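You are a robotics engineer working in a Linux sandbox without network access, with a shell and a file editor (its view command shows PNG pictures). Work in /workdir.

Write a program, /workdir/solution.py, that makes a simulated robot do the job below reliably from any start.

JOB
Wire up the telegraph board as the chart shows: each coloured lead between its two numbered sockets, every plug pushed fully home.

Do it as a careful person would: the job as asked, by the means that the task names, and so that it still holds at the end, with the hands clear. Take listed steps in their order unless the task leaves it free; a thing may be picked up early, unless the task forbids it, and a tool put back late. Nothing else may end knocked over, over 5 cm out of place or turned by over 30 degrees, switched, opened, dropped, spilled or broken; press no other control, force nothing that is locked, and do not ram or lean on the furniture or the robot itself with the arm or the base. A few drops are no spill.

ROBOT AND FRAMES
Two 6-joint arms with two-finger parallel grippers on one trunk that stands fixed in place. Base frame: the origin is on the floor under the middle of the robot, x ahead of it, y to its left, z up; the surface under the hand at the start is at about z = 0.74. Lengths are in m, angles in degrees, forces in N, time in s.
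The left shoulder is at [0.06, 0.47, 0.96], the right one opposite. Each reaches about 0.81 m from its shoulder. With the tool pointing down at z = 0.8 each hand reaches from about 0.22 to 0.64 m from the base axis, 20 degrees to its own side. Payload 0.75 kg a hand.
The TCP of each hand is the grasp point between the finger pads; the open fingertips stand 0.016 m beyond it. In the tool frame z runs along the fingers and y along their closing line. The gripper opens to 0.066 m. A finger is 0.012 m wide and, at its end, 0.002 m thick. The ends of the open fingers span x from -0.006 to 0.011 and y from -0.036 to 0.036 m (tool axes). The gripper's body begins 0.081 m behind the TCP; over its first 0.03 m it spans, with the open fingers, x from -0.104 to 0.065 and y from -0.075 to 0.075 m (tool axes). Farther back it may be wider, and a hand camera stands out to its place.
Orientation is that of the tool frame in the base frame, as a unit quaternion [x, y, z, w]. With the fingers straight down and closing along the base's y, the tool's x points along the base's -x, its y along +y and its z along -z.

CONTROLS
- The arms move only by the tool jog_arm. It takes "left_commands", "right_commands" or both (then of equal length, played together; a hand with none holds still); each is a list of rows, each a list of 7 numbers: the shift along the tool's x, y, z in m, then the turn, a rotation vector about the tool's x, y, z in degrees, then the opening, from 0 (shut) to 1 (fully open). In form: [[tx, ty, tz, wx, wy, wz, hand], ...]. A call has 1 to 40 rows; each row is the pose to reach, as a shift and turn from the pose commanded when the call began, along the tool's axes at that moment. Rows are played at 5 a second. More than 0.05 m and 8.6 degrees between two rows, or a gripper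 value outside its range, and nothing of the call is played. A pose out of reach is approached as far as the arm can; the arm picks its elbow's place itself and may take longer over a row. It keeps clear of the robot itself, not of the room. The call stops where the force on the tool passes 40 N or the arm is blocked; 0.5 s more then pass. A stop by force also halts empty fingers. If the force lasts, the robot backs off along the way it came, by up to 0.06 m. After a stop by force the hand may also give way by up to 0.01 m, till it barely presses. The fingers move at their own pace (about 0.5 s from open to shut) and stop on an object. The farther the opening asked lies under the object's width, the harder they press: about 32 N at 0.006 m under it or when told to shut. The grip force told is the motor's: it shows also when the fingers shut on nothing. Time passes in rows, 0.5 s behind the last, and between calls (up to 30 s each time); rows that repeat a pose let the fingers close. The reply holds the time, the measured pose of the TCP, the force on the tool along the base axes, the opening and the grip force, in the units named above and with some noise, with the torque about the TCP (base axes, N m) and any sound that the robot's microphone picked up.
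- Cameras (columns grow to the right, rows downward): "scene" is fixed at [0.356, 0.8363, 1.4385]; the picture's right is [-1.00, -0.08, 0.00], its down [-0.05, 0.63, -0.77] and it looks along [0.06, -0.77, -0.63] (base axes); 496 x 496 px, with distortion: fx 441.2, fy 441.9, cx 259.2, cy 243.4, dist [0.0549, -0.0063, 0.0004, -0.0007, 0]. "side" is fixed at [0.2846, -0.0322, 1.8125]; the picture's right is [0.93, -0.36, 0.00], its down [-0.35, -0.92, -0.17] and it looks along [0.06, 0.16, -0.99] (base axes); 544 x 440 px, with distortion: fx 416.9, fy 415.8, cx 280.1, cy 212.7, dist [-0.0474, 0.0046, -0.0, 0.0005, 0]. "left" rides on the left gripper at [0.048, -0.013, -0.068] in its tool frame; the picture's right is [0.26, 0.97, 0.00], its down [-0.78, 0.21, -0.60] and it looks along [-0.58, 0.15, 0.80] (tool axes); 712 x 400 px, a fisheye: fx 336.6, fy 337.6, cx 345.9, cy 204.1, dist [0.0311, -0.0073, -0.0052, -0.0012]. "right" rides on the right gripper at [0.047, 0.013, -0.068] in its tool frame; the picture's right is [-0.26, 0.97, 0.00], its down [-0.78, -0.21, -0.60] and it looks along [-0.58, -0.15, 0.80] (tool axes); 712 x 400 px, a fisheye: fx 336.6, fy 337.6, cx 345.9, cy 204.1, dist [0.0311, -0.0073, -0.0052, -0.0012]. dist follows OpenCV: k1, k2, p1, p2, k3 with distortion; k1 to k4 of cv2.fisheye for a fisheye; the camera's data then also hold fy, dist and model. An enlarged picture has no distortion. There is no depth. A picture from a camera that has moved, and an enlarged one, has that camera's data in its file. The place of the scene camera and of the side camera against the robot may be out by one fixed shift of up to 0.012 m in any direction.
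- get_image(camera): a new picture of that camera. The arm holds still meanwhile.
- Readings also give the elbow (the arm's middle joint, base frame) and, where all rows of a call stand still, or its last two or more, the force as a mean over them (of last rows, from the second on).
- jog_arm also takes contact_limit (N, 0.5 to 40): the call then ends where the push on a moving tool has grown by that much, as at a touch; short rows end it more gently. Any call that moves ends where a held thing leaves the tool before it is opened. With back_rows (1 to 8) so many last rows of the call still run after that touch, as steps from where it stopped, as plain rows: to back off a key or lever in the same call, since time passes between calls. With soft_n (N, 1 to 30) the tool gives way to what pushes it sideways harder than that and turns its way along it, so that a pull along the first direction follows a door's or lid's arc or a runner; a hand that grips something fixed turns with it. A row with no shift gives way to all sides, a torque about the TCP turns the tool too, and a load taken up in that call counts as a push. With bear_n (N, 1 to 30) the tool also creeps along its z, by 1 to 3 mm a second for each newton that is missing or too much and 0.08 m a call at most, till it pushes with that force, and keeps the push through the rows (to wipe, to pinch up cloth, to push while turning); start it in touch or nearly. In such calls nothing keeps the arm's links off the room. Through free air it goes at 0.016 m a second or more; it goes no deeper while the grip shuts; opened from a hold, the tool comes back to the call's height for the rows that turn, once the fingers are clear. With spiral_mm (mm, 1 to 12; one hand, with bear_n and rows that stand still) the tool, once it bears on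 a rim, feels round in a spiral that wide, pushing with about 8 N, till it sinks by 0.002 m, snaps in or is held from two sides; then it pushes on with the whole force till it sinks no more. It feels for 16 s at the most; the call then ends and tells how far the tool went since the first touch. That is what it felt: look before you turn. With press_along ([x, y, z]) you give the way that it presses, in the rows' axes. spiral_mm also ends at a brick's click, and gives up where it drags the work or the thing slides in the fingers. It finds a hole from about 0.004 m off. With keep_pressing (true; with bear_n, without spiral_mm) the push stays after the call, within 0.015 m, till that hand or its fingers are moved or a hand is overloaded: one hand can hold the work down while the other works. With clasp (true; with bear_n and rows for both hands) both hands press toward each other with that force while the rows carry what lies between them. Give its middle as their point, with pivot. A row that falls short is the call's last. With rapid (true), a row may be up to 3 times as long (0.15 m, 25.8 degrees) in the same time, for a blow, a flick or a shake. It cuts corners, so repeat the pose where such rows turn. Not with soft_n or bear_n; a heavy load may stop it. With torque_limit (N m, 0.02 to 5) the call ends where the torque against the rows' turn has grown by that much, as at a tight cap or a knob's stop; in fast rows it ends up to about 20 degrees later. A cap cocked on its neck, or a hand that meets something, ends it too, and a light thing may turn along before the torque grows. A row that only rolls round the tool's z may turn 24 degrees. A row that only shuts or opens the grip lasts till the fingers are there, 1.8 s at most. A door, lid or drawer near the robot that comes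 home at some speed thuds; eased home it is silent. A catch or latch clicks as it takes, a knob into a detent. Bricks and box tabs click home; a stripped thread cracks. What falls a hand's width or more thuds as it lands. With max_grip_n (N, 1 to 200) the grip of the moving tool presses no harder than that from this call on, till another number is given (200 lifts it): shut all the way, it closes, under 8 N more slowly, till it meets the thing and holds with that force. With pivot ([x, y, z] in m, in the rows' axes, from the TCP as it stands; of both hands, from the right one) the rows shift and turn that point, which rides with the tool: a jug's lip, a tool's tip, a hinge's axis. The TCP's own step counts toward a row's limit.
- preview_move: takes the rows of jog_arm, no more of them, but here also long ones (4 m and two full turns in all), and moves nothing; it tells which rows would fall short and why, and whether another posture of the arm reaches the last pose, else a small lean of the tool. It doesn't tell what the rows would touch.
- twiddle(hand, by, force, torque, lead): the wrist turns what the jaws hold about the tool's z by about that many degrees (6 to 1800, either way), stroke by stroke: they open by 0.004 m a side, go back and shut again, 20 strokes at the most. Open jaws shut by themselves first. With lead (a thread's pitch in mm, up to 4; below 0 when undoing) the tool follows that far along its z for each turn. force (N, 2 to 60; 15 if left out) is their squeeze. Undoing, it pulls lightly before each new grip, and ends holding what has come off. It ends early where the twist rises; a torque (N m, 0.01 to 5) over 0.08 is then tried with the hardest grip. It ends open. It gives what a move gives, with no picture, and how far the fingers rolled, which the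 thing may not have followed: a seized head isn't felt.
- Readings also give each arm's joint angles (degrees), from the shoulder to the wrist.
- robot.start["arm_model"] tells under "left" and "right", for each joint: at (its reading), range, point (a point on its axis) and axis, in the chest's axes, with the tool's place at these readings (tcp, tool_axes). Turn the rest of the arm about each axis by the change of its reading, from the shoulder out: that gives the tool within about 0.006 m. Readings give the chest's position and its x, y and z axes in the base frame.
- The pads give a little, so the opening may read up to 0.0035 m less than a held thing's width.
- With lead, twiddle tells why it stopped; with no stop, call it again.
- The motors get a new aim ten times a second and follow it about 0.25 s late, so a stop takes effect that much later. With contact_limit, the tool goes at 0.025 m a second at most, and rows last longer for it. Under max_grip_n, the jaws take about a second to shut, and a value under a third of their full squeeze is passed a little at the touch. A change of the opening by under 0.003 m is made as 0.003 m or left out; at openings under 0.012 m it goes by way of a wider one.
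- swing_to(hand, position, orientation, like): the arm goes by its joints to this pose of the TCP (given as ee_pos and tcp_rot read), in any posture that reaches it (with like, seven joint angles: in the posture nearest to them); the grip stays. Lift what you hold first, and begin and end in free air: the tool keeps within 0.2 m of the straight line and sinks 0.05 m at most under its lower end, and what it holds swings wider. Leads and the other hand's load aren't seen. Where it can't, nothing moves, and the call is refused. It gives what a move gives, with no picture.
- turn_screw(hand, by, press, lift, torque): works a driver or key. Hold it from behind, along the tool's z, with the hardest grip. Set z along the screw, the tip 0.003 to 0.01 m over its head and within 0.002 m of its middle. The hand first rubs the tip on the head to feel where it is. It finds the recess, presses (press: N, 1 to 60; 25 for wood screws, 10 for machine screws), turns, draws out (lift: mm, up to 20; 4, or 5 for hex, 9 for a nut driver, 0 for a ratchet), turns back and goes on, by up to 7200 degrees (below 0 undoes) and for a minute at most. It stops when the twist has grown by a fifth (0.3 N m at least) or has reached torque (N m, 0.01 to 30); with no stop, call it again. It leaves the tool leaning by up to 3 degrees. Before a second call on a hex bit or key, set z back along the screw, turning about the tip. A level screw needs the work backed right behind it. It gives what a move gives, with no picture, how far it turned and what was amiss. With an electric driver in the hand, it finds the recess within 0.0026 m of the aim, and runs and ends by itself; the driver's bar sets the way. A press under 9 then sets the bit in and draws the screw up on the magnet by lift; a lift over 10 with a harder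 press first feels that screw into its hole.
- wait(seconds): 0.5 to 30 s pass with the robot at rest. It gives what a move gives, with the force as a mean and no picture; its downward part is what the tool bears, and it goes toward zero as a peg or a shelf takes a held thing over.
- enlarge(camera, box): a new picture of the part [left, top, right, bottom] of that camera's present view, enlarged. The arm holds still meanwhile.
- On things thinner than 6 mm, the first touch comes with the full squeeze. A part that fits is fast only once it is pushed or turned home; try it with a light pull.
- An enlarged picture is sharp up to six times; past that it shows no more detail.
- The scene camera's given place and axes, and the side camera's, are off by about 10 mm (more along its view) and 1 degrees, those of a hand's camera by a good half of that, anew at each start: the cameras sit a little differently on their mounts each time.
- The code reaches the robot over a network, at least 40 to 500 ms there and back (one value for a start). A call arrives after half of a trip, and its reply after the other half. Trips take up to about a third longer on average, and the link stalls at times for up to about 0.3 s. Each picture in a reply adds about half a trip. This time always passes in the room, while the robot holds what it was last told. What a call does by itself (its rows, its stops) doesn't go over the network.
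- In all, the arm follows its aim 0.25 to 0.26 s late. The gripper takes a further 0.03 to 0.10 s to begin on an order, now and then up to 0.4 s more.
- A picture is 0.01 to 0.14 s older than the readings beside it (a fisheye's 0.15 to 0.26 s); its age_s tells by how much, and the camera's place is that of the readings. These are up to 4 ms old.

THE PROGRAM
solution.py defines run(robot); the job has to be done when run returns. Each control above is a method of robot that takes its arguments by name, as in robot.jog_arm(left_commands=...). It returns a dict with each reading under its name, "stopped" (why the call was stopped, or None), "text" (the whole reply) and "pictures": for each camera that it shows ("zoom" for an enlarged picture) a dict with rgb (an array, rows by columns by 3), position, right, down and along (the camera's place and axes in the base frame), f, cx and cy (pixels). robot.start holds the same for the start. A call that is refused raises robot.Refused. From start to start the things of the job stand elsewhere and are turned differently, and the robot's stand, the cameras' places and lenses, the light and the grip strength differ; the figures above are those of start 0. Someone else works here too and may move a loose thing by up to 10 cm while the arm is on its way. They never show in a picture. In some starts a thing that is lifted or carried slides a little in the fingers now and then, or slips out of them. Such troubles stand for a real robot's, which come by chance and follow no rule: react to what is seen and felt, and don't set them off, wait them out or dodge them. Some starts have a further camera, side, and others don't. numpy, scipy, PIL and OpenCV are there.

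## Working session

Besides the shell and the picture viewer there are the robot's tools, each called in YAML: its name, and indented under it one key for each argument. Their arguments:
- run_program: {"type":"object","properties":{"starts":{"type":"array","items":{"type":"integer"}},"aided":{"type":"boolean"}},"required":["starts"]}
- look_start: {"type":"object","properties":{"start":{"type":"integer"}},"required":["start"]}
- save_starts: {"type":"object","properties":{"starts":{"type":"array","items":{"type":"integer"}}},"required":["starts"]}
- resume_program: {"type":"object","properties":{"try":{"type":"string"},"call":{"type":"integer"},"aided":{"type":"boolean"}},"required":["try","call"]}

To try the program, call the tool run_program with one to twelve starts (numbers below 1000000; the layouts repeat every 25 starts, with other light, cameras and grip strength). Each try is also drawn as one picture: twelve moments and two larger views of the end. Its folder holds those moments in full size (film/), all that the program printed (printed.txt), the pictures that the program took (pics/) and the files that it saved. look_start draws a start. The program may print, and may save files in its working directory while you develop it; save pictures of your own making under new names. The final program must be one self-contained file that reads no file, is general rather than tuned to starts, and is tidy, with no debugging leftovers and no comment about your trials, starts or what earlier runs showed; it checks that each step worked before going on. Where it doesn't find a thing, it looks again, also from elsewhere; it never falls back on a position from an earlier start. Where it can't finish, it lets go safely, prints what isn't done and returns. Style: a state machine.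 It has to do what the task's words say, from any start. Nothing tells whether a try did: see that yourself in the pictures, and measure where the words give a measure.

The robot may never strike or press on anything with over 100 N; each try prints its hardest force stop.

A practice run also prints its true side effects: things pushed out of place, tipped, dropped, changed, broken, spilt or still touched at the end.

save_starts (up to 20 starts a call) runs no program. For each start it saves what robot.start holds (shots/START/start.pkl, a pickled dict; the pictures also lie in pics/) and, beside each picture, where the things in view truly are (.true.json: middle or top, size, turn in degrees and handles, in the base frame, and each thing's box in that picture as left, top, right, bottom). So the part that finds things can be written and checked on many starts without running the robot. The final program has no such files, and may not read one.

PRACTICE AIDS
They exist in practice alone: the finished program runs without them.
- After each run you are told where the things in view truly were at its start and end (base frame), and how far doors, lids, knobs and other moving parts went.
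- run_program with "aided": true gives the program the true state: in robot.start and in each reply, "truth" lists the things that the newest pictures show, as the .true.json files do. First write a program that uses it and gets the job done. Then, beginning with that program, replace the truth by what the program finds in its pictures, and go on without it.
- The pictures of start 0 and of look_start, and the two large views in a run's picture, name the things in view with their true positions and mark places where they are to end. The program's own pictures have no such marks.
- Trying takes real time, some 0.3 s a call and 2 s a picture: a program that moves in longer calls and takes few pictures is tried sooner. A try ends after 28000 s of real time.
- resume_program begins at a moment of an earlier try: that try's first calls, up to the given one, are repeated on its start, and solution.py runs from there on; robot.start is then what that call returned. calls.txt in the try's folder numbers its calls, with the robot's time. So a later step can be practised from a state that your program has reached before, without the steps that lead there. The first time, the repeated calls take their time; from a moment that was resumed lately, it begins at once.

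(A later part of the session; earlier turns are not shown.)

```bash
cd /workdir && wc src/*.py && cat src/a_core.py src/b_arm.py
```

```text
   227   1016   8569 src/a_core.py
   236   1324  11366 src/b_arm.py
   181   1173   9806 src/c_board.py
   282   1886  15260 src/d_plug.py
    45    257   2413 src/e_chart.py
   248   1775  14000 src/f_plan.py
   631   3542  32086 src/g_job.py
   116    978   8584 src/z_dev.py
  1966  11951 102084 total
"""Wire up the telegraph board as its chart shows.

Both arms first calibrate themselves on the board's sockets. The chart is then read, and the
plugs are found, picked up, measured in the fingers and pushed home one by one. A plug that only
the other arm can reach is first laid down between the two. Every step is checked in a picture.

Lengths are in metres; angles are in degrees, except joint angles, which are in radians.
"""
import itertools
from collections import Counter, namedtuple

import cv2
import numpy as np
from scipy import ndimage
from scipy.optimize import least_squares
from scipy.spatial import ConvexHull, QhullError
from scipy.spatial.transform import Rotation

HANDS = ("left", "right")
ZERO, UP = np.zeros(3), np.array([0.0, 0.0, 1.0])
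TABLE_Z = 0.74


class Trouble(Exception):
    """A step did not work out; the state machine decides what follows."""


class Snag(Trouble):
    """Something holds the hand back."""


FAILED_FITS = (ArithmeticError, ValueError, QhullError, cv2.error)  # what an unusable picture can lead to


# ---------------------------------------------------------------- geometry

def unit(v):
    v = np.asarray(v, float)
    return v / np.linalg.norm(v, axis=-1, keepdims=True)


def capped(v, length):
    return v * min(1.0, length / (np.linalg.norm(v) + 1e-12))


def ramp(value, low, high):
    """0 up to low, 1 from high on."""
    return np.clip((value - low) / (high - low), 0, 1)


def patch(xs, ys, z=0.0):
    """A level grid of points."""
    return np.stack(np.meshgrid(xs, ys, z), -1)[:, :, 0]


def peak_offset(before, peak, after):
    """Where the top of the parabola through three neighbouring values lies."""
    return np.clip(0.5 * (before - after) / (before - 2 * peak + after - 1e-9), -0.5, 0.5)


def spin(vector):
    """Rotation matrix of a rotation vector in radians."""
    return cv2.Rodrigues(np.asarray(vector, float))[0]


def spin_of(matrix):
    return Rotation.from_matrix(matrix).as_rotvec()


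def about(axis, degrees):
    return spin(unit(axis) * np.radians(degrees))


def level(heading):
    """Horizontal unit vector with this heading."""
    return np.array([np.cos(np.radians(heading)), np.sin(np.radians(heading)), 0.0])


def heading_of(v):
    return np.degrees(np.arctan2(v[1], v[0]))


def angle_between(a, b):
    return np.degrees(np.arccos(np.clip(unit(a) @ unit(b), -1, 1)))


def turn_about(axis, a, b):
    """The turn about an axis, in radians, that takes a to b's side of it."""
    a, b = a - axis * (axis @ a), b - axis * (axis @ b)
    return np.arctan2(axis @ np.cross(a, b), a @ b)


def attitude(heading, tilt, lean=0.0):
    """Tool axes: fingers down, tipped forward by tilt, tipped to the left by lean, then turned."""
    down = np.diag([-1.0, 1.0, -1.0])
    return about(UP, heading) @ about([1, 0, 0], lean) @ about([0, 1, 0], -tilt) @ down


class Pose:
    """A rigid frame: origin p and axes R (as columns)."""

    def __init__(self, p, R):
        self.p, self.R = np.array(p, float), np.array(R, float)

    def __matmul__(self, other):
        return Pose(self.p + self.R @ other.p, self.R @ other.R)

    def inverse(self):
        return Pose(-self.R.T @ self.p, self.R.T)

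    def outward(self, points):
        return np.asarray(points) @ self.R.T + self.p

    def inward(self, points):
        return (np.asarray(points) - self.p) @ self.R

    def shifted(self, shift):
        return Pose(self.p + shift, self.R)

    def angle_to(self, other):
        return np.degrees(np.linalg.norm(spin_of(self.R.T @ other.R)))

    def toward(self, other, part):
        return Pose(self.p + part * (other.p - self.p),
                    self.R @ spin(part * spin_of(self.R.T @ other.R)))


# ---------------------------------------------------------------- the gripper's shape

# A finger in the tool's axes, with y counted outward from the face of its pad.
FULL_OPENING = 0.066
FINGER_MIDDLE, FINGER_END = 0.0037, 0.0158
FINGERTIP = np.array([(x, y, FINGER_END) for x in (-0.0016, 0.009) for y in (0, 0.002)])
FINGER_ROOT = np.array([(-0.0239, 0.0057, -0.0542), (-0.0239, 0.027, -0.0542),
                        (0.0207, 0.0057, -0.0434), (0.0207, 0.0248, -0.0434)])
KNUCKLE = np.array([(0.0172 + 0.0099 * np.cos(a), y, -0.0494 + 0.0099 * np.sin(a))
                    for a in np.radians(range(0, 360, 30)) for y in (0.0054, 0.0268)])
CARRIAGE = np.array(list(itertools.product((-0.0239, 0.0114), (0.0057, 0.04), (-0.051, -0.074))))
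FINGER_PARTS = (np.vstack([FINGERTIP, FINGER_ROOT]), KNUCKLE, CARRIAGE)
FINGER_EDGES = np.vstack([np.linspace(a, b, count + 2)[1:-1] for a, b, count in (
    ((-0.01386, 0.003, -0.0242), (-0.0016, 0, FINGER_END), 12),
    ((-0.0016, 0, FINGER_END), (0.00905, 0, FINGER_END), 6),
    ((0.00822, 0.0019, FINGER_END), (0.01482, 0.0134, -0.0142), 12))])
FINGER_HULL = np.vstack([*np.linspace(FINGERTIP, FINGER_ROOT, 7), KNUCKLE[::3], CARRIAGE])
BODY_HULL = np.array([*itertools.product((-0.104, -0.08, -0.06), (-0.025, 0.025), (-0.081, -0.12)),
                      *itertools.product((-0.035, 0, 0.035), (-0.075, 0.075), (-0.081, -0.11)),
                      *itertools.product((0.04, 0.07), (-0.035, 0.035), (-0.055, -0.1))])


def both_fingers(points, width):
    moved = points + [0, width / 2, 0]
    return np.vstack([moved, moved * [1, -1, 1]])


# ---------------------------------------------------------------- pictures

class Lens:
    """Projection of a fisheye picture or of an enlarged, undistorted one."""

    def __init__(self, data):
        self.k = np.array(data["dist"]) if data.get("model") == "fisheye" else None
        self.focal = np.array([data["f"], data.get("fy", data["f"])])
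        self.centre = np.array([data["cx"], data["cy"]]) - (0 if self.k is None else 0.5)
        self.size = np.array(data["rgb"].shape[1::-1])

    def project(self, points):
        if self.k is None:
            scale = 1 / np.maximum(points[..., 2], 1e-4)
        else:
            r = np.hypot(points[..., 0], points[..., 1]) + 1e-12
            angle = np.minimum(np.arctan2(r, points[..., 2]), 1.35)
            scale = angle * np.polyval([*self.k[::-1], 1], angle * angle) / r
        return points[..., :2] * scale[..., None] * self.focal + self.centre

    def shows(self, pixels, margin=2):
        inside = np.all((pixels >= margin) & (pixels <= self.size - 1 - margin), axis=-1)
        if self.k is not None:
            inside &= np.linalg.norm((pixels - self.centre) / self.focal, axis=-1) < 1.06
        return inside


def camera_pose(data):
    u, _, vt = np.linalg.svd(np.stack([data["right"], data["down"], data["along"]], 1))
    return Pose(data["position"], u @ vt)


class Sight:
    """What a hand's camera can see with the tool at a pose."""

    def __init__(self, arm, tool, lens):
        self.arm, self.tool, self.lens, self.width = arm, tool, lens, arm.width
        self.camera = tool @ arm.mount

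    def project(self, points):
        return self.lens.project(self.camera.inward(points))

    def behind(self, corners, points, margin):
        """Whether a convex body covers these points, to within an angle in radians."""
        planes = ConvexHull(np.vstack([self.camera.p, corners]) - self.camera.p).equations
        normals = planes[np.abs(planes[:, 3]) < 1e-9, :3]
        return (unit(points - self.camera.p) @ normals.T < margin).all(-1)

    def shows(self, points, margin=0.01):
        """Whether these points are in the picture and not behind a finger."""
        seen = self.lens.shows(self.project(points), 4)
        y = self.tool.inward(points)[..., 1]
        for side in (-1, 1):
            across_pad = (side * self.arm.mount.p[1] > self.width / 2) | (side * y > self.width / 2 + 0.0015)
            for part in FINGER_PARTS:
                corners = self.tool.outward((part + [0, self.width / 2, 0]) * [1, side, 1])
                seen &= ~(across_pad & self.behind(corners, points, margin))
        return seen


class View(Sight):
    """A hand camera's picture, with the arm's joint angles when it was taken."""

    def __init__(self, arm, data):
        self.q = arm.solve(camera_pose(data) @ arm.nominal_mount.inverse(), arm.q)
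        self.rgb = data["rgb"].astype(np.float32)
        super().__init__(arm, arm.forward(self.q + arm.offsets), Lens(data))

    def sample(self, pixels):
        """Colours at a two-dimensional array of pixels."""
        pixels = pixels.astype(np.float32)
        return cv2.remap(self.rgb, pixels[..., 0], pixels[..., 1], cv2.INTER_LINEAR,
                         borderMode=cv2.BORDER_REPLICATE)


# ---------------------------------------------------------------- arms

class Link:
    """The connection to the robot, with the newest value of each reading."""

    def __init__(self, robot):
        self.robot, self.readings = robot, dict(robot.start)
        self.sounds = Counter()

    def call(self, name, **arguments):
        try:
            reply = getattr(self.robot, name)(**arguments)
        except self.robot.Refused as refusal:
            raise Trouble(f"{name} was refused: {refusal}")
        self.readings.update(reply)
        self.sounds.update(sound for sound in ("snap", "pop") if sound in (reply.get("heard") or ""))
        return reply


class Arm:
    """One arm. Poses are true ones: the readings corrected by the calibrated joint offsets."""

    JOINTS = [0, 1, 3, 4, 5, 6]
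    SLACK = np.radians([0.1, 0.6, 0.35, 0, 0, 0])  # half of each large joint's dead band
    STIFFNESS = np.array([85, 350, 300, 60, 135, 20])  # N m per radian
    MOST_LEAD = np.radians(6)  # a joint that stays farther behind its command counts as blocked
    MOST_FORCE = 33  # N, safely under the robot's own stop

    def __init__(self, link, hand):
        self.link, self.hand = link, hand
        self.side = 1.0 if hand == "left" else -1.0
        start = link.robot.start
        model = start["arm_model"][hand]
        chest = Pose(start["chest position"], np.transpose(start["chest axes"]))
        self.axes = unit(np.array(model["axis"])[self.JOINTS]) @ chest.R.T
        self.points = chest.outward(np.array(model["point"])[self.JOINTS])
        self.rest = np.radians(model["at"])[self.JOINTS]
        self.limits = np.radians(model["range"])[self.JOINTS]
        u, _, vt = np.linalg.svd(np.transpose(model["tool_axes"]))
        self.rest_tool = chest @ Pose(model["tcp"], u @ vt)
        picture = start["pictures"][hand]
        self.nominal_mount = self.rest_tool.inverse() @ camera_pose(picture)
        self.lens = Lens(picture)
        self.grey = np.full(3, 140.0)  # the table's colour as this arm's camera shows it
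        self.mount = self.nominal_mount
        self.offsets = np.zeros(6)
        self.q = self.rest.copy()
        self.lead = np.zeros(6)  # how far each joint's command is ahead of the joint
        self.opening = min(1.0, self.width / FULL_OPENING)

    # kinematics

    def chain(self, q):
        """The tool's pose, and each joint's axis and a point on it."""
        frame, axes, points = Pose(np.zeros(3), np.eye(3)), [], []
        for axis, point, turn in zip(self.axes, self.points, q - self.rest):
            axes.append(frame.R @ axis)
            points.append(frame.outward(point))
            R = spin(axis * turn)
            frame = frame @ Pose(point - R @ point, R)
        return frame @ self.rest_tool, np.array(axes), np.array(points)

    def forward(self, q):
        return self.chain(q)[0]

    def jacobian(self, q):
        tool, axes, points = self.chain(q)
        return tool, np.vstack([np.cross(axes, tool.p - points).T, axes.T])

    def solve(self, pose, q):
        """Joint angles for a pose, from a nearby posture on."""
        for _ in range(40):
            tool, J = self.jacobian(q)
            miss = np.r_[pose.p - tool.p, spin_of(pose.R @ tool.R.T)]
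            if np.abs(miss).max() < 1e-6:
                break
            step = np.linalg.solve(J.T @ J + 1e-6 * np.eye(6), J.T @ miss)
            q = q + step * min(1.0, 0.3 / np.abs(step).max())
        return q

    def posture(self, pose):
        """Joint angles for a pose, elbow up and wrist bent down, and the reach left to spare."""
        shoulder, elbow, wrist = self.points[[1, 2, 4]]
        upper, fore = np.linalg.norm(elbow - shoulder), np.linalg.norm(wrist - elbow)

        def triangle(centre):
            v = centre - shoulder
            d = np.linalg.norm(v)
            bend, lift = np.arccos(np.clip([(d * d - upper ** 2 - fore ** 2) / (2 * upper * fore),
                                            (d * d + upper ** 2 - fore ** 2) / (2 * upper * d)], -1, 1))
            return v, bend, lift + np.arcsin(v[2] / d)

        v0, bend0, lift0 = triangle(wrist)
        v, bend, lift = triangle(pose.outward(self.rest_tool.inward(wrist)))
        turns = [turn_about(self.axes[0], v0, v), lift0 - lift, bend - bend0]
        R = spin(self.axes[0] * turns[0]) @ spin(self.axes[1] * turns[1]) @ spin(self.axes[2] * turns[2])
        z0, z = self.rest_tool.R[:, 2], R.T @ pose.R[:, 2]
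        turns += [turn_about(self.axes[3], z0, z),
                  np.radians(angle_between(wrist - elbow, z) - angle_between(wrist - elbow, z0))]
        R = R @ spin(self.axes[3] * turns[3]) @ spin(self.axes[4] * turns[4])
        turns.append(turn_about(self.axes[5], self.rest_tool.R[:, 0], R.T @ pose.R[:, 0]))
        distance = np.linalg.norm(v)
        return (self.rest + turns + np.pi) % (2 * np.pi) - np.pi, min(upper + fore - distance, distance - 0.2)

    def ease(self, pose):
        """How well the arm can take a pose: 1 with room on all sides, 0 at a limit, below 0 not at all."""
        q, spare = self.posture(pose)
        q = q - self.offsets
        room = np.degrees(np.minimum(q - self.limits[:, 0], self.limits[:, 1] - q)).min()
        return min(1.0, (spare - 0.008) / 0.04, (room - 6) / 10, (np.degrees(q[4]) - 10) / 12,
                   (115 - abs(np.degrees(q[3]))) / 20)

    # readings

    def reading(self, name):
        return self.link.readings[f"{self.hand}_{name}"]

    @property
    def width(self):
        return self.reading("width")

    @property
    def force(self):
        """The force that the tool exerts, with the joints' friction in it."""
        return -np.array(self.reading("ft_force"))

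    @property
    def pose(self):
        return self.forward(self.q + self.offsets)

    def read_joints(self):
        read = Pose(self.reading("ee_pos"), Rotation.from_quat(self.reading("tcp_rot")).as_matrix())
        self.q = self.solve(read, np.radians(self.reading("joint angles"))[self.JOINTS])

    def look(self):
        return View(self, self.link.call("get_image", camera=self.hand)["pictures"][self.hand])

    def look_closely(self, point, span):
        """An enlarged picture of about span metres around a point."""
        seen = (self.pose @ self.mount).inward(point)
        half = np.clip(0.5 * span / np.linalg.norm(seen) * self.lens.focal[0], 50, 190)
        middle = np.clip(self.lens.project(seen), half, self.lens.size - half)
        box = [int(v) for v in np.r_[middle - half, middle + half]]
        return View(self, self.link.call("enlarge", camera=self.hand, box=box)["pictures"]["zoom"])

    # motion

    def play(self, commands, pause=0):
        """Command these joint angles one after the other. Raises Trouble if the arm is stopped."""
        start = self.forward(self.q + self.lead)
        path = [start]
        for pose in map(self.forward, commands):
            count = int(max(np.linalg.norm(pose.p - path[-1].p) / 0.048, path[-1].angle_to(pose) / 8.2)) + 1
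            path += [path[-1].toward(pose, (k + 1) / count) for k in range(count)]
        path = path[1:] + path[-1:] * pause
        while path:
            part, path = path[:40], path[40:]
            rows = [[*map(float, start.inward(pose.p)),
                     *map(float, np.degrees(spin_of(start.R.T @ pose.R))), self.opening] for pose in part]
            reply = self.link.call("jog_arm", **{f"{self.hand}_commands": rows})
            self.read_joints()
            if reply["stopped"] or "out of reach" in reply["text"]:
                self.lead = np.zeros(6)
                if reply["stopped"]:
                    raise Snag(f"the {self.hand} arm was stopped: {reply['stopped']}")
                raise Trouble(f"a row was out of the {self.hand} arm's reach")
            start = part[-1]
        self.lead = commands[-1] - self.q

    def move(self, *poses, step=0.035, pause=0):
        """Go through these poses in free air, on straight lines where the wrist allows it."""
        q, here, lead, commands = self.q + self.offsets, self.pose, self.lead, []
        for pose in poses:
            if self.ease(pose) < -0.1:
                raise Trouble(f"a pose is out of the {self.hand} arm's reach")
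            goal = self.posture(pose)[0]
            count = int(max(np.linalg.norm(pose.p - here.p) / step, here.angle_to(pose) / 6,
                            np.degrees(np.abs(goal - q).max()) / 9)) + 1
            parts = np.arange(1, count + 1) / count
            path = [self.posture(here.toward(pose, part))[0] for part in parts]
            if (np.abs(np.diff([q] + path, axis=0)).max() > np.radians(16)
                    or min(p[4] for p in path) < np.radians(8)):
                parts = np.arange(1, 2 * count + 1) / (2 * count)
                path = [self.posture(Pose(here.toward(pose, part).p, self.forward(q + part * (goal - q)).R))[0]
                        for part in parts]
            for point in path:
                lead = np.clip(lead + 2 * (point - q), -self.SLACK, self.SLACK)
                commands.append(point - self.offsets + lead)
                q = point
            here = pose
        self.play(commands, pause)
        self.lead = lead

    def way_up(self, height):
        """The pose, if one is needed and within reach, that brings the tool straight up to this height."""
        pose = self.pose.shifted(UP * (height - self.pose.p[2]))
        return [pose] if height > self.pose.p[2] + 0.005 and self.ease(pose) > -0.1 else []

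    def settle(self, pose, tolerance):
        """Make up for what the soft joints have left of a move."""
        for _ in range(3):
            if np.linalg.norm(pose.p - self.pose.p) > tolerance:
                self.play([self.posture(pose)[0] - self.offsets + self.lead], pause=1)

    def nudge(self, point, shift=ZERO, turn=ZERO, load=ZERO):
        """Shift a point that rides with the tool, turn the tool about it, and add to the force at it.

        What a joint cannot keep up of the force is given as a short shove.
        """
        q = self.q + self.offsets
        tool, J = self.jacobian(q)
        R = spin(turn) @ tool.R
        motion = self.solve(Pose(tool.outward(point) + shift - R @ point, R), q) - q
        strain = J.T @ np.r_[load, np.cross(tool.R @ point, load)] / self.STIFFNESS
        lead = self.lead + motion + strain
        shove = [self.q + lead] * 2 if np.abs(lead).max() > self.MOST_LEAD else []
        self.play([*shove, self.q + np.clip(lead, -self.MOST_LEAD, self.MOST_LEAD)])

    def creep(self, point, goal, way, step, turn=ZERO):
        """One step along a way, steering a point that rides with the tool onto the line to a goal."""
        miss = goal - self.pose.outward(point)
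        self.nudge(point, step * way + 0.65 * capped(miss - way * (way @ miss), 0.005), turn)

    def press(self, point, force, turn=ZERO):
        """Bring the force at a point that rides with the tool nearer to this one."""
        self.nudge(point, turn=turn, load=0.75 * capped(capped(force, self.MOST_FORCE) - self.force, 11))

    def relax(self):
        """Stop pressing on whatever the hand touches."""
        self.play([self.q + np.clip(self.lead, -self.SLACK, self.SLACK)])

    def set_fingers(self, width):
        self.opening = width / FULL_OPENING
        self.play([self.q + self.lead], pause=2)
```

```bash
cd /workdir && sed -n 1,330p src/g_job.py
```

```text
# ---------------------------------------------------------------- the job

# After so many setbacks a lead is left for later, is pulled out and laid anew, or is given up.
PUT_OFF, LAY_ANEW, GIVE_UP = 4, 8, 24
# What is tried, one after the other, whenever a pin stops in its socket: the force in N, and how far
# the plug is rocked to the side and up.
EFFORTS = ((9, 0, 0), (14, 0, 0), (18, 0, 0), (20, 0, 1.5), (20, 0, -1.5), (20, 1.5, 0), (20, -1.5, 0),
           (24, 0, 0), (27, 0, 0), (27, 0, 1), (27, 0, -1), (27, 0, 0))

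# outlook: a pose of the hand that shows the plug; drag: the force that friction alone shows on the way in
Seat = namedtuple("Seat", "plan socket outlook drag")


class Job:
    """The state machine. Each state is a method that returns the next state, or None at the end."""

    def __init__(self, robot):
        self.link = Link(robot)
        self.arms = [Arm(self.link, hand) for hand in HANDS]
        self.board = Board(self.arms)
        self.table = Table(self.board)
        self.planner = Planner(self.board, self.table)
        self.arm = None  # the arm at work; the other one is parked
        self.wiring = []  # each socket's colour
        self.order = LEAD_ORDER
        self.seated = {}  # a Seat for each socket that has a plug in it
        self.home = {}  # those whose plug is fully home, each with the number of pops heard until then
        self.colour = self.plan = self.held = self.socket = None
        self.uppermost = None  # the lead that was last drawn free and laid on top of the others
        self.tangled = set()  # leads that are to be pulled out and laid anew
        self.setbacks = Counter()  # for each lead
        self.patience = dict.fromkeys(LEAD_ORDER, LAY_ANEW)  # the setbacks at which a lead counts as tangled
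        self.shoves = Counter()  # for each socket, how often its plug was taken again and pushed on
        self.stuck = Counter()  # for each socket, how often its plug would not go home
        self.tries = []  # the part pinched, if any, and the place of each pick-up since the last good one
        self.mishaps = []  # the troubles since the fingers last let go
        self.inspections = 0

    def run(self):
        state = self.calibrate
        while state:
            try:
                state = state()
            except (Trouble, *FAILED_FITS) as trouble:
                print(f"{state.__name__}: {trouble}")
                self.setbacks[self.colour] += 1
                self.mishaps.append(trouble)
                if state == self.finish:
                    break
                state = self.finish if self.setbacks[self.colour] > GIVE_UP + 2 * PUT_OFF else self.recover
        self.report()

    # states

    def calibrate(self):
        """Find the board, and fit each arm and its camera to views of the sockets and the fingers."""
        for arm in self.arms:
            if arm in self.board.finger_maps:
                continue
            self.use(arm)
            arm.opening = 1.0
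            views = [self.first_sight(arm)]
            for depth, y, z, heading, tilt, lean in (
                    (0.17, 0.10, 0.90, -25, 30, 10), (0.10, 0.06, 0.83, 20, 35, 0), (0.09, 0.18, 0.84, -30, 12, -15),
                    (0.18, 0.22, 0.86, -5, 30, 15), (0.10, 0.30, 0.84, -40, 22, 0), (0.09, 0.27, 0.86, 15, 20, 15),
                    (0.14, 0.15, 0.95, -60, 15, 0), (0.14, 0.12, 0.88, 45, 20, -10), (0.06, 0.17, 0.81, 0, 22, 0)):
                pose = Pose([self.board.face.p[0] - depth, arm.side * (y - 0.03) + 0.03, z],
                            attitude(self.board.heading + arm.side * heading, tilt, arm.side * lean))
                if arm.ease(pose) > 0 and self.board.clearance(pose, FULL_OPENING) > 0.012:
                    arm.move(pose, pause=2)
                    views.append(arm.look())
                    if self.board.note_sockets(views[-1]):
                        self.board.fit()
            self.board.note_fingers(views)
            if self.board.fit() > 2:
                self.board.forget()
                raise Trouble("the views of the board do not agree")
        return self.study_chart

    def study_chart(self):
        """Read which colour belongs in each socket, from one viewpoint after another."""
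        for arm in sorted(self.arms, key=lambda arm: arm is not self.arm):
            for y, sight, distance in itertools.product((0.05, -0.03, 0.12), (0.02, 0.0), (0.5, 0.58)):
                plane = self.board.face @ Pose([0.26, y, 0.12], np.eye(3))
                pose = self.planner.vantage(arm, plane.p, distance, (55, 45, 35), PAD_END + [sight, 0, 0])
                if pose:
                    self.use(arm).opening = 1.0
                    arm.move(pose, pause=2)
                    self.wiring = read_chart(arm.look(), plane)
                    if self.wiring:
                        return self.survey_table
        raise Trouble("the chart could not be read")

    def survey_table(self):
        """See where the loose plugs lie, and settle the order of the leads."""
        for y in -self.arm.side * np.linspace(-0.31, 0.31, 6):
            self.look_at(self.board.face.outward([-0.12, y, PLUG_RADIUS - SOCKET_HEIGHT]))
        self.order = self.planner.order(self.wiring)
        return self.choose_lead

    def choose_lead(self):
        """Take the leads in their order, but put off one that gives much trouble, or begin it anew."""
        for self.colour in sorted(self.order, key=lambda colour: (colour not in self.tangled,
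                                                                  self.setbacks[colour] // PUT_OFF)):
            setbacks, ends = self.setbacks[self.colour], self.seated_ends()
            if setbacks >= GIVE_UP:
                continue
            if ends and (self.colour in self.tangled or len(ends) == 1 and setbacks >= self.patience[self.colour]):
                self.patience[self.colour] = setbacks + LAY_ANEW
                self.plan = self.seated[ends[0]].plan
                return self.pull_out
            self.tangled.discard(self.colour)
            if len(ends) < 2:
                return self.find_plug
        self.colour = None
        return self.inspect

    def find_plug(self):
        """Look for a loose plug of the lead, where one was seen last and then everywhere, and plan its way."""
        for place in self.search_places():
            plugs = self.look_at(place)
            if not plugs:
                continue
            self.plan = self.make_plan(plugs)
            if self.plan and self.plan.spot:
                self.look_at(self.plan.spot.outward(PLUG_MIDDLE), self.plan.grip.arm)
                self.plan = self.make_plan(plugs)
            if self.plan and self.needs_airing():
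                self.look_at(self.planner.landing(self.plan, self.free_sockets()), self.plan.grip.arm)
            if self.plan:
                return self.pick_up
        self.setbacks[self.colour] += PUT_OFF - 1
        raise Trouble(f"no {self.colour} plug was found within reach")

    def pick_up(self):
        """Look at the plug from close above, choose where to pinch it, and lift it."""
        grip = self.plan.grip
        arm, plug = self.use(grip.arm), self.plan.plug
        arm.opening = VIEW_WIDTH / FULL_OPENING
        self.tries.append((None, plug.p))
        for _ in range(3):
            tool, middle = grasp_pose(grip, plug), plug.outward(PLUG_MIDDLE)
            arm.move(drawn_back(tool, HOVER + 0.03), drawn_back(tool, HOVER), pause=1)
            view = arm.look_closely(middle, 0.1)
            plugs = self.survey(view, middle, 0.06, plug)
            if not plugs:
                raise Trouble("the plug is not under the hand")
            plug = min(plugs, key=lambda other: np.linalg.norm(other.outward(PLUG_MIDDLE) - middle))
            if self.planner.grip_cost(grip, plug, least_ease=0) == np.inf:
                return self.replan(plug)
            wanted = grasp_pose(grip, plug)
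            if (np.linalg.norm(drawn_back(wanted, HOVER).p - arm.pose.p) < 0.012
                    and angle_between(wanted.R[:, 1], arm.pose.R[:, 1]) < 5):
                break
        else:
            raise Trouble("the hand does not get in line with the plug")
        grip = self.planner.best_pinch(grip, plug, self.table.strays(view, plug, self.colour), self.failures(plug))
        self.plan = self.plan._replace(grip=grip, plug=plug)
        if grip.pinch.part != "body":
            self.plan = self.plan_lay_down(plug)
        self.tries[-1] = grip.pinch.part, plug.p
        arm.opening = grip.pinch.opening / FULL_OPENING
        sunk = self.board.table + PLUG_RADIUS - plug.outward([grip.pinch.x, 0, 0])[2]
        self.lower(grasp_pose(grip, plug).shifted(UP * max(0.0, sunk - 0.001)))
        self.grasp(plug)
        self.lift()
        return self.examine if grip.pinch.part == "body" else self.lay_down

    def examine(self):
        """See how the lifted plug sits in the fingers; if badly, or with another cord on it, put it back."""
        view, plug = self.measure_hold()
        if not plug or under_cord(view, plug, self.colour) and sum(part == "body" for part, _ in self.tries) < 5:
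            self.setbacks[self.colour] += 0.5
            self.plan = self.plan._replace(spot=self.plan.plug)
            return self.lay_down
        self.tries = []
        return self.draw_free if self.needs_airing() else self.lay_down if self.plan.spot else self.insert

    def draw_free(self):
        """Raise the lead until it hangs clear of all others, then lay its other end down on top of them."""
        landing = self.planner.landing(self.plan, self.free_sockets())
        rise, descent = self.planner.airing(self.plan, self.held, landing)
        for pose in rise:
            self.arm.move(pose, step=0.02)
            self.check_hold()
        self.arm.move(descent[0], step=0.02, pause=5)
        self.arm.move(*descent[1:], step=0.015)
        self.uppermost = self.colour
        self.table.last_seen[self.colour] = [landing]
        return self.lay_down if self.plan.spot else self.insert

    def lay_down(self):
        """Put the held plug down on the planned spot, to be looked for and taken afresh."""
        arm, tool = self.arm, grasp_pose(self.plan.grip, self.plan.spot)
        arm.move(tool.shifted(UP * (CARRY_HEIGHT - PLUG_RADIUS)), step=0.018)
        self.lower(tool, 0.025)
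        self.let_go()
        self.table.last_seen[self.colour].insert(0, self.plan.spot.outward(PLUG_MIDDLE))
        self.setbacks[self.colour] += 0.5
        return self.choose_lead

    def insert(self):
        """Bring the plug before its socket, measure both in one picture and push; if it jams, aim anew."""
        arm, index = self.arm, self.plan.socket
        self.socket, lean = self.board.socket(index), self.planner.approach(arm, self.held, index)[1]
        arm.move(socket_pose(self.socket, self.held, lean, STANDOFF + 0.027, CARRY_HEIGHT - SOCKET_HEIGHT), step=0.022)
        for y, z in ((0, 0), (0, 0), (0, 1.5), (0, -1.5), (1.5, 0), (-1.5, 0), (0, 3), (0, -3)):
            self.line_up(lean)
            aim = np.array([0, y, z]) / 1000
            drag = self.steer_in(aim)
            if self.tip()[0] < 0.003 and np.linalg.norm((self.tip() - aim)[1:]) > 0.005:
                arm.relax()
                continue
            self.push(drag, EFFORTS)
            if index in self.home or self.tip()[0] > 0.0045 and self.measure_hold()[1] and self.tip()[0] > 0.003:
                self.seated[index] = Seat(self.plan, self.socket, drawn_back(arm.pose, HOVER).shifted(0.03 * UP), drag)
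                self.shoves[index] = 0
                self.let_go()
                return self.confirm
        raise Trouble(f"the pin does not find socket {index + 1}")

    def confirm(self):
        """Check that the plug is home, by its snap and in a picture; if it is not, take it again and push on.

        If it sticks time and again, a lead that runs past the socket may be pinched under its nose.
        """
        index = self.plan.socket
        for attempt in range(4):
            gap = self.gap(index)
            if gap < self.most_gap(index):
                self.home[index] = self.link.sounds["pop"]
                return self.choose_lead
            if gap > 0.0025:
                self.home.pop(index, None)
            if attempt < 3:
                self.shoves[index] += 1
                self.take_seated(gap)
                self.push(self.seated[index].drag, EFFORTS[1:3] + EFFORTS[7:8] if index in self.home else EFFORTS[1:])
                self.let_go()
        self.home.pop(index, None)
        self.setbacks[self.colour] += PUT_OFF
        self.stuck[index] += 1
        if self.stuck[index] == 2:
            self.tangled |= ({self.wiring[other] for other in self.seated if other < index}
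                             & {self.wiring[other] for other in self.seated if other > index})
        return self.pull_out if self.setbacks[self.colour] < GIVE_UP else self.choose_lead

    def pull_out(self):
        """Draw a plug from its socket again, to put it down or to lay its whole lead anew."""
        index = self.plan.socket
        if len(self.seated_ends()) == 1:
            self.tangled.discard(self.colour)
        self.take_seated(self.gap(index))
        arm, way = self.arm, self.socket.R[:, 0]
        for force in (10, 14, 18, 22, 26, 30, 30, 30):
            arm.press(self.held.p, -self.seated[index].drag - force * way)
            if self.tip()[0] < 0 or not self.holding():
                break
        arm.relax()
        if self.tip()[0] >= 0 or not self.holding():
            self.let_go()
            self.tangled.discard(self.colour)
            raise Trouble(f"the plug does not come out of socket {index + 1}")
        del self.seated[index]
        self.home.pop(index, None)
        self.uppermost = None
        self.lift()
        self.plan = self.plan._replace(grip=self.plan.grip._replace(pinch=PINCHES[0]))
        if not self.seated_ends() and not self.tangled:
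            return self.draw_free
        self.plan = self.plan_lay_down(arm.pose @ self.held)
        return self.lay_down

    def inspect(self):
        """Look at every plug once more, as the later leads may have pulled at it."""
        self.inspections += 1
        for index in sorted(self.seated, key=lambda index: (self.seated[index].plan.grip.arm is not self.arm, index)):
            self.colour = self.wiring[index]
            doubtful = self.gap(index) > self.most_gap(index) or index not in self.home
            if doubtful and self.setbacks[self.colour] < GIVE_UP and self.inspections <= 12:
                return self.confirm
            if doubtful:
                self.home.pop(index, None)
        return self.finish

    def recover(self):
        """Get the hand clear, and put down what it still holds. A lead that has snagged is laid anew."""
        arm = self.arm
        if self.holding() and len(self.mishaps) <= 3:
            arm.relax()
            snagged = isinstance(self.mishaps[-1], Snag)
            if snagged:
                self.uppermost = None
                self.tangled.add(self.colour)
            plug = self.board.face.inward((arm.pose @ self.held).p)
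            if plug[0] > -0.05 and plug[2] > 0.02 - SOCKET_HEIGHT:
                arm.move(arm.pose.shifted(-0.02 * self.board.face.R[:, 0]), step=0.01)
            if snagged or len(self.mishaps) > 1:
                self.plan = self.planner.retreat(self.plan, arm.pose @ self.held)
            else:
                self.lift()
                self.plan = self.plan_lay_down(arm.pose @ self.held)
            return self.lay_down
        if arm:
            self.let_go()
        if len(self.board.finger_maps) < 2 or not self.wiring:
            return self.calibrate if self.setbacks[None] < 3 else self.finish
        return self.choose_lead

    def finish(self):
        """Open the hand, and park both arms."""
        if self.held:
            self.let_go()
        self.use(None)

    def report(self):
        if not self.wiring:
            print("Not done: no lead is wired, as the board or the chart was not found.")
        for index, colour in enumerate(self.wiring or []):
            if index not in self.home:
                print(f"Not done: the {colour} plug is not home in socket {index + 1}.")

    # looking

    def first_sight(self, arm):
        """Look for the row of sockets from afar, from one place after another."""
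        for x, z, heading, tilt in ((0.32, 0.97, 0, 32), (0.32, 0.97, 8, 24), (0.30, 1.0, -8, 38),
                                    (0.27, 1.02, 15, 30), (0.27, 1.02, -15, 22), (0.27, 0.94, 0, 42)):
```

```bash
cd /workdir && sed -n 331,640p src/g_job.py
```

```text
            pose = Pose([x, 0.04 + 0.08 * arm.side, z], attitude(heading, tilt))
            if arm.ease(pose) > 0:
                arm.move(pose, pause=2)
                view = arm.look()
                arm.grey = table_grey(view)
                if self.board.note_sockets(view):
                    self.board.fit()
                    return view
        raise Trouble(f"the {arm.hand} camera does not find the board")

    def free_sockets(self):
        return [index for index, colour in enumerate(self.wiring) if colour == self.colour and index not in self.seated]

    def seated_ends(self):
        return [index for index in self.seated if self.wiring[index] == self.colour]

    def anchor(self):
        """Where the cord leaves the lead's seated plug, if one is seated."""
        return next((self.board.socket(index).outward(PLUG_TAIL) for index in self.seated_ends()), None)

    def needs_airing(self):
        """Whether the lead is loose at both ends, and is on its way to a socket or may lie under another."""
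        return not self.seated_ends() and (not self.plan.spot or self.uppermost != self.colour)

    def failures(self, plug):
        """How often each kind of pinch has failed on a plug where it lies."""
        return Counter(part for part, place in self.tries if np.linalg.norm(place - plug.p) < 0.035)

    def search_places(self):
        anchor = self.anchor()
        known = list(self.table.last_seen[self.colour])
        grid = [self.board.face.outward([x, y, PLUG_RADIUS - SOCKET_HEIGHT])
                for x in (-0.1, -0.19) for y in np.arange(-0.42, 0.43, 0.105)]
        if anchor is not None:
            known = [anchor + capped(place - anchor, CORD_LENGTH) for place in known]
            grid = [place for place in grid if np.linalg.norm(place - anchor) < CORD_LENGTH + 0.08]
        start = known[0] if known else self.arm.pose.p
        pending = known + sorted(grid, key=lambda place: np.linalg.norm(place - start) - place[0])
        visited = []
        while pending:
            visited.append(pending.pop(0))
            yield visited[-1]
            pending = [place for place in self.table.last_seen[self.colour] + pending
                       if all(np.linalg.norm(place - other) > 0.04 for other in visited)]

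    def look_at(self, place, arm=None):
        """Survey the table around a place; returns the lead's loose plugs there."""
        arm = arm or max(self.arms, key=lambda arm: arm.side * place[1] + 0.1 * (arm is self.arm))
        pose = self.planner.vantage(arm, place, 0.25)
        if not pose:
            return []
        self.use(arm).opening = 1.0
        arm.move(pose, pause=1)
        return self.survey(arm.look(), place, 0.18)

    def survey(self, view, place, radius, *known):
        colours = {colour for index, colour in enumerate(self.wiring) if index not in self.seated}
        return self.table.survey(view, place, radius, colours, self.seated, {self.colour: known}).get(self.colour, [])

    def make_plan(self, plugs):
        """Choose a plug and its way. The left plug goes to the left socket, so that the cord makes no loop."""
        plans = []
        for plug in plugs:
            sockets, middle = self.free_sockets(), plug.outward(PLUG_MIDDLE)
            partners = [place for place in self.table.last_seen[self.colour] if np.linalg.norm(place - middle) > 0.01]
            if partners and len(sockets) > 1:
                sockets = sockets[:1] if plug.inward(partners[0])[1] < 0 else sockets[1:]
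            plan = self.planner.direct(plug, sockets)
            cost = self.planner.clutter_cost(plug) + 2 * sum(self.failures(plug).values()) + (plan.cost if plan else 5)
            plans.append((cost, plug, sockets, plan))
        for _, plug, sockets, plan in sorted(plans, key=lambda entry: entry[0]):
            plan = plan or self.planner.relay(plug, sockets, self.anchor())
            if plan:
                return plan
        return None

    def replan(self, plug):
        """Plan again for a plug that turns out to lie otherwise than it seemed from afar."""
        self.setbacks[self.colour] += 0.5
        self.plan = self.make_plan([plug])
        if not self.plan or self.setbacks[self.colour] >= GIVE_UP:
            raise Trouble("no hand can take the plug as it lies")
        return self.pick_up

    def plan_lay_down(self, plug):
        """Keep the grip, and find a free spot for the plug; failing that, it goes back to where it lay."""
        return (self.planner.relay(plug, self.free_sockets(), self.anchor(), [(0.0, self.plan.grip)])
                or self.plan._replace(spot=self.plan.plug))

    def measure_hold(self):
        """Measure the plug in the fingers, where it may have slid; returns the view, and the plug if it shows."""
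        arm, fits = self.arm, []
        self.check_hold()
        view = arm.look_closely((arm.pose @ self.held).outward(0.2 * PIN_TIP), 0.085)

        def between_pads(plug):
            now = view.tool.inverse() @ plug
            shift = now.outward(GRIP_POINT) - expected.outward(GRIP_POINT)
            return [*(shift / [0.002, 0.0003, 0.002]), *(expected.R.T @ now.R[:, 0])[1:] / [0.01, 0.05]]

        for slide in (0, 0.005, -0.005, 0.01, -0.01, 0.015):
            expected = self.held @ Pose([slide, 0, 0], np.eye(3))
            fits.append(fit_plug(view, view.tool @ expected, self.colour, between_pads))
            if fits[-1][1] > 0.86:
                break
        plug, agreement = max(fits, key=lambda fit: fit[1])
        if agreement < 0.66:
            return view, None
        self.held = squeezed(view.tool.inverse() @ plug)
        return view, plug

    def gap(self, index):
        """Go and look how far a seated plug is from home. Where it hardly shows, go by the sounds heard."""
        self.plan, self.socket, outlook, _ = self.seated[index]
        arm = self.use(self.plan.grip.arm)
        arm.opening = VIEW_WIDTH / FULL_OPENING
        arm.move(*arm.way_up(outlook.p[2]), outlook, pause=1)
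        view = arm.look_closely(self.socket.outward(PLUG_MIDDLE), 0.085)
        ring = fit_ring(view, self.socket, self.socket.outward(PLUG_SKIN), 0.006)
        socket = self.socket = ring or self.socket

        def in_socket(plug):
            depth, y, z = socket.inward(plug.p) / 0.0001
            return [5 * max(0.0, depth - 6), y, z, *(socket.R.T @ plug.R[:, 0])[1:] / 0.03]

        fits = [fit_plug(view, socket @ Pose([-gap, 0, 0], np.eye(3)), self.wiring[index], in_socket)
                for gap in (0, 0.003, 0.006, 0.01)]
        plug, agreement = max(fits, key=lambda fit: fit[1])
        if agreement > 0.62:
            return -socket.inward(plug.p)[0] - (0 if ring else 0.0008)
        return 0.0 if agreement > 0.3 and self.home.get(index) == self.link.sounds["pop"] else 0.004

    def most_gap(self, index):
        """The gap that a picture may show before a plug that is home; it grows as pushing on proves useless."""
        limits = (0.0002, 0.0005, 0.0007) if index in self.home else (-np.inf, 0.0002, 0.0002)
        return limits[min(self.shoves[index], 2)] + 0.0005 * (self.stuck[index] >= 2)

    # moving

    def use(self, arm):
        """Make an arm the one at work, and park the other."""
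        for other in self.arms:
            if other is not arm and self.arm in (other, None):
                other.move(*other.way_up(0.86), Pose([0.33, other.side * 0.45, 1.0], attitude(0, 0)))
        self.arm = arm
        return arm

    def take_seated(self, gap):
        """Shut the fingers on a plug that is this far from home in its socket."""
        arm, index, held = self.arm, self.plan.socket, usual_hold(self.plan.grip.tilt)
        tool = socket_pose(self.socket, held, self.planner.approach(arm, held, index)[1], gap + 0.003)
        arm.opening = GRASP_WIDTH / FULL_OPENING
        arm.move(drawn_back(tool, HOVER))
        self.lower(tool)
        arm.set_fingers(0)
        if arm.width < 0.008:
            del self.seated[index]
            self.home.pop(index, None)
            raise Trouble(f"the plug has left socket {index + 1}")
        self.held = squeezed(arm.pose.inverse() @ self.socket @ Pose([-gap, 0, 0], np.eye(3)))

    def lower(self, tool, leeway=0.0045):
        """Go along the fingers to a pose, in small steps at the end, and stop at a touch."""
        arm, way, goal = self.arm, tool.R[:, 2], tool.outward(PAD_END)
        arm.move(drawn_back(tool, 0.028), drawn_back(tool, 0.018), step=0.015)
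        miss, idle, waits = goal - arm.pose.outward(PAD_END), arm.force[2], 0
        for _ in range(11):
            left = way @ miss
            if left < 0.0007 or idle - arm.force[2] > (3 if left < 0.003 else 7):
                break
            step = min(left, 0.006)
            if 0.012 < left < 0.02 and np.linalg.norm(miss - left * way) > 0.0017 and waits < 3:
                step, waits = 0.0007, waits + 1
            arm.creep(PAD_END, goal, way, step)
            miss = goal - arm.pose.outward(PAD_END)
            if left < 0.002 and way @ miss > 0.7 * left:
                break
        if idle - arm.force[2] > 2.5:
            arm.relax()
        if way @ miss > leeway:
            raise Trouble("something is in the fingers' way")

    def grasp(self, plug):
        """Shut the fingers on a plug. If they catch a cord beside it too, shut them again higher up."""
        arm = self.arm
        arm.set_fingers(0)
        if arm.width > 0.0126:
            arm.set_fingers(0.021)
            arm.settle(arm.pose.shifted(0.0035 * UP), 0.001)
            arm.set_fingers(0)
        if arm.width > 0.013 or arm.width < 0.0095 and self.plan.grip.pinch.part == "body":
            raise Trouble(f"the fingers shut to {1000 * arm.width:.1f} mm, which is not a plug")
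        self.held = squeezed(arm.pose.inverse() @ plug)

    def holding(self):
        return self.held is not None and (self.arm.width > 0.008 or self.plan.grip.pinch.part != "body")

    def check_hold(self):
        if not self.holding():
            raise Trouble("the plug has left the fingers")

    def lift(self):
        """Draw the held plug's pin out from under any cord, then raise it, without stretching its own cord."""
        arm, anchor, plug = self.arm, self.anchor(), self.arm.pose @ self.held
        tail = plug.outward(PLUG_TAIL)
        goal = self.board.face.inward(tail - 0.03 * plug.R[:, 0])
        goal = self.board.face.outward([min(goal[0], -0.09), goal[1], CARRY_HEIGHT - SOCKET_HEIGHT])
        if anchor is not None:
            goal = anchor + capped(goal - anchor, CORD_LENGTH - 0.04)
        path = [arm.pose.shifted(shift) for shift in (0.004 * UP, 0.008 * UP - 0.028 * plug.R[:, 0], goal - tail)]
        if min(map(arm.ease, path)) < 0 or self.board.clearance(path[1], arm.width) < 0.004:
            path = [arm.pose.shifted(UP * (goal - tail)[2])]
        arm.move(*path, step=0.02)
        self.check_hold()

    def line_up(self, lean):
        """Stop the held plug before its socket, measure the two, and put the pin in line with the hole."""
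        arm = self.arm
        for _ in range(3):
            aside = peek(arm, self.held, self.socket, lean)
            self.draw_up(lean, aside)
            view, plug = self.measure_hold()
            if not plug:
                raise Trouble("the plug does not sit in the fingers as it should")
            self.socket = fit_ring(view, self.socket, plug.outward(PLUG_HULL), 0.012) or self.socket
            if (angle_between(arm.pose.R @ self.held.R[:, 0], self.socket.R[:, 0]) < 4
                    and np.linalg.norm(self.tip()[1:] - [aside, 0]) < 0.006):
                break
        if self.board.clearance(socket_pose(self.socket, self.held, lean, 0.006), arm.width) < 0.001:
            raise Trouble("the plug is held too near its pin")
        if abs(self.tip()[1]) > 0.005:
            self.draw_up(lean, 0.0)

    def draw_up(self, lean, aside):
        """Come to the standoff from behind, so that the joints' play lies as it will on the way in."""
        way_in = [socket_pose(self.socket, self.held, lean, STANDOFF + more, aside=aside) for more in (0.018, 0)]
        self.arm.move(*way_in, step=0.012, pause=1)
        self.arm.settle(way_in[-1], 0.004)

    def tip(self):
        """Where the held plug's pin ends, in the socket's frame."""
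        return self.socket.inward((self.arm.pose @ self.held).outward(PIN_TIP))

    def alignment(self, side=0.0, up=0.0):
        """A step of the turn that puts the held plug in line with its socket, or so many degrees off."""
        miss = np.cross(self.arm.pose.R @ self.held.R[:, 0], self.socket.R @ [1, np.radians(side), np.radians(up)])
        return 0.8 * capped(miss, 0.05) * (np.linalg.norm(miss) > np.radians(0.4))

    def steer_in(self, aim):
        """Steer the pin to a point of the socket, until it meets resistance; returns the force read before that."""
        arm, way, forces, waits = self.arm, self.socket.R[:, 0], [], 0
        for _ in range(20):
            depth, *aside = self.tip() - aim
            if depth < -0.003 or not forces:
                forces.append(arm.force)
            drag = np.mean(forces[-3:], 0)
            if depth > 0.004 or depth > -0.003 and way @ (arm.force - drag) > 4:
                break
            step = np.clip(-0.4 * depth, 0.003, 0.006)
            if -0.006 < depth < -0.0015 and np.linalg.norm(aside) > (0.0008 if waits < 4 else 0.002):
                if waits == 7:
                    raise Snag("something pulls the plug aside")
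                step, waits = 0.0007 * (waits < 3), waits + 1
            turn = self.alignment() if depth < -0.007 else ZERO
            arm.creep(self.held.outward(PIN_TIP), self.socket.outward(aim), way, step, turn)
        return drag

    def push(self, drag, efforts):
        """Press the plug on until it snaps home, jams outside the hole, or the efforts are spent."""
        arm, way, snaps = self.arm, self.socket.R[:, 0], self.link.sounds["snap"]
        start, effort = self.tip(), 0
        try:
            for _ in range(20):
                force, *rock = efforts[effort]
                before = self.tip()[0]
                arm.press(self.held.p, drag + force * way, self.alignment(*rock))
                depth, *aside = self.tip() - start * [0, 1, 1]
                effort += depth - before < 0.0015
                spent = effort >= len(efforts[:3] if depth < 0.003 else efforts[:7] if depth < 0.0045 else efforts)
                astray = depth > PIN_LENGTH + 0.004 or np.linalg.norm(aside) > 0.005
                cramped = self.board.clearance(arm.pose, arm.width) < 0.0005
                if self.link.sounds["snap"] > snaps or spent or astray or cramped:
                    break
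            if self.link.sounds["snap"] > snaps and self.board.clearance(arm.pose, arm.width) > 0.003:
                arm.press(self.held.p, drag + max(force + 3, 16) * way, self.alignment())
            arm.relax()
        except Trouble:
            self.check_hold()
        if self.link.sounds["snap"] > snaps:
            self.home[self.plan.socket] = self.link.sounds["pop"]

    def let_go(self):
        arm = self.arm
        if arm.opening == 0:
            arm.set_fingers(0.026)
        self.held, self.mishaps = None, []
        arm.move(drawn_back(arm.pose, HOVER), step=0.015, pause=1)


def run(robot):
    Job(robot).run()
```

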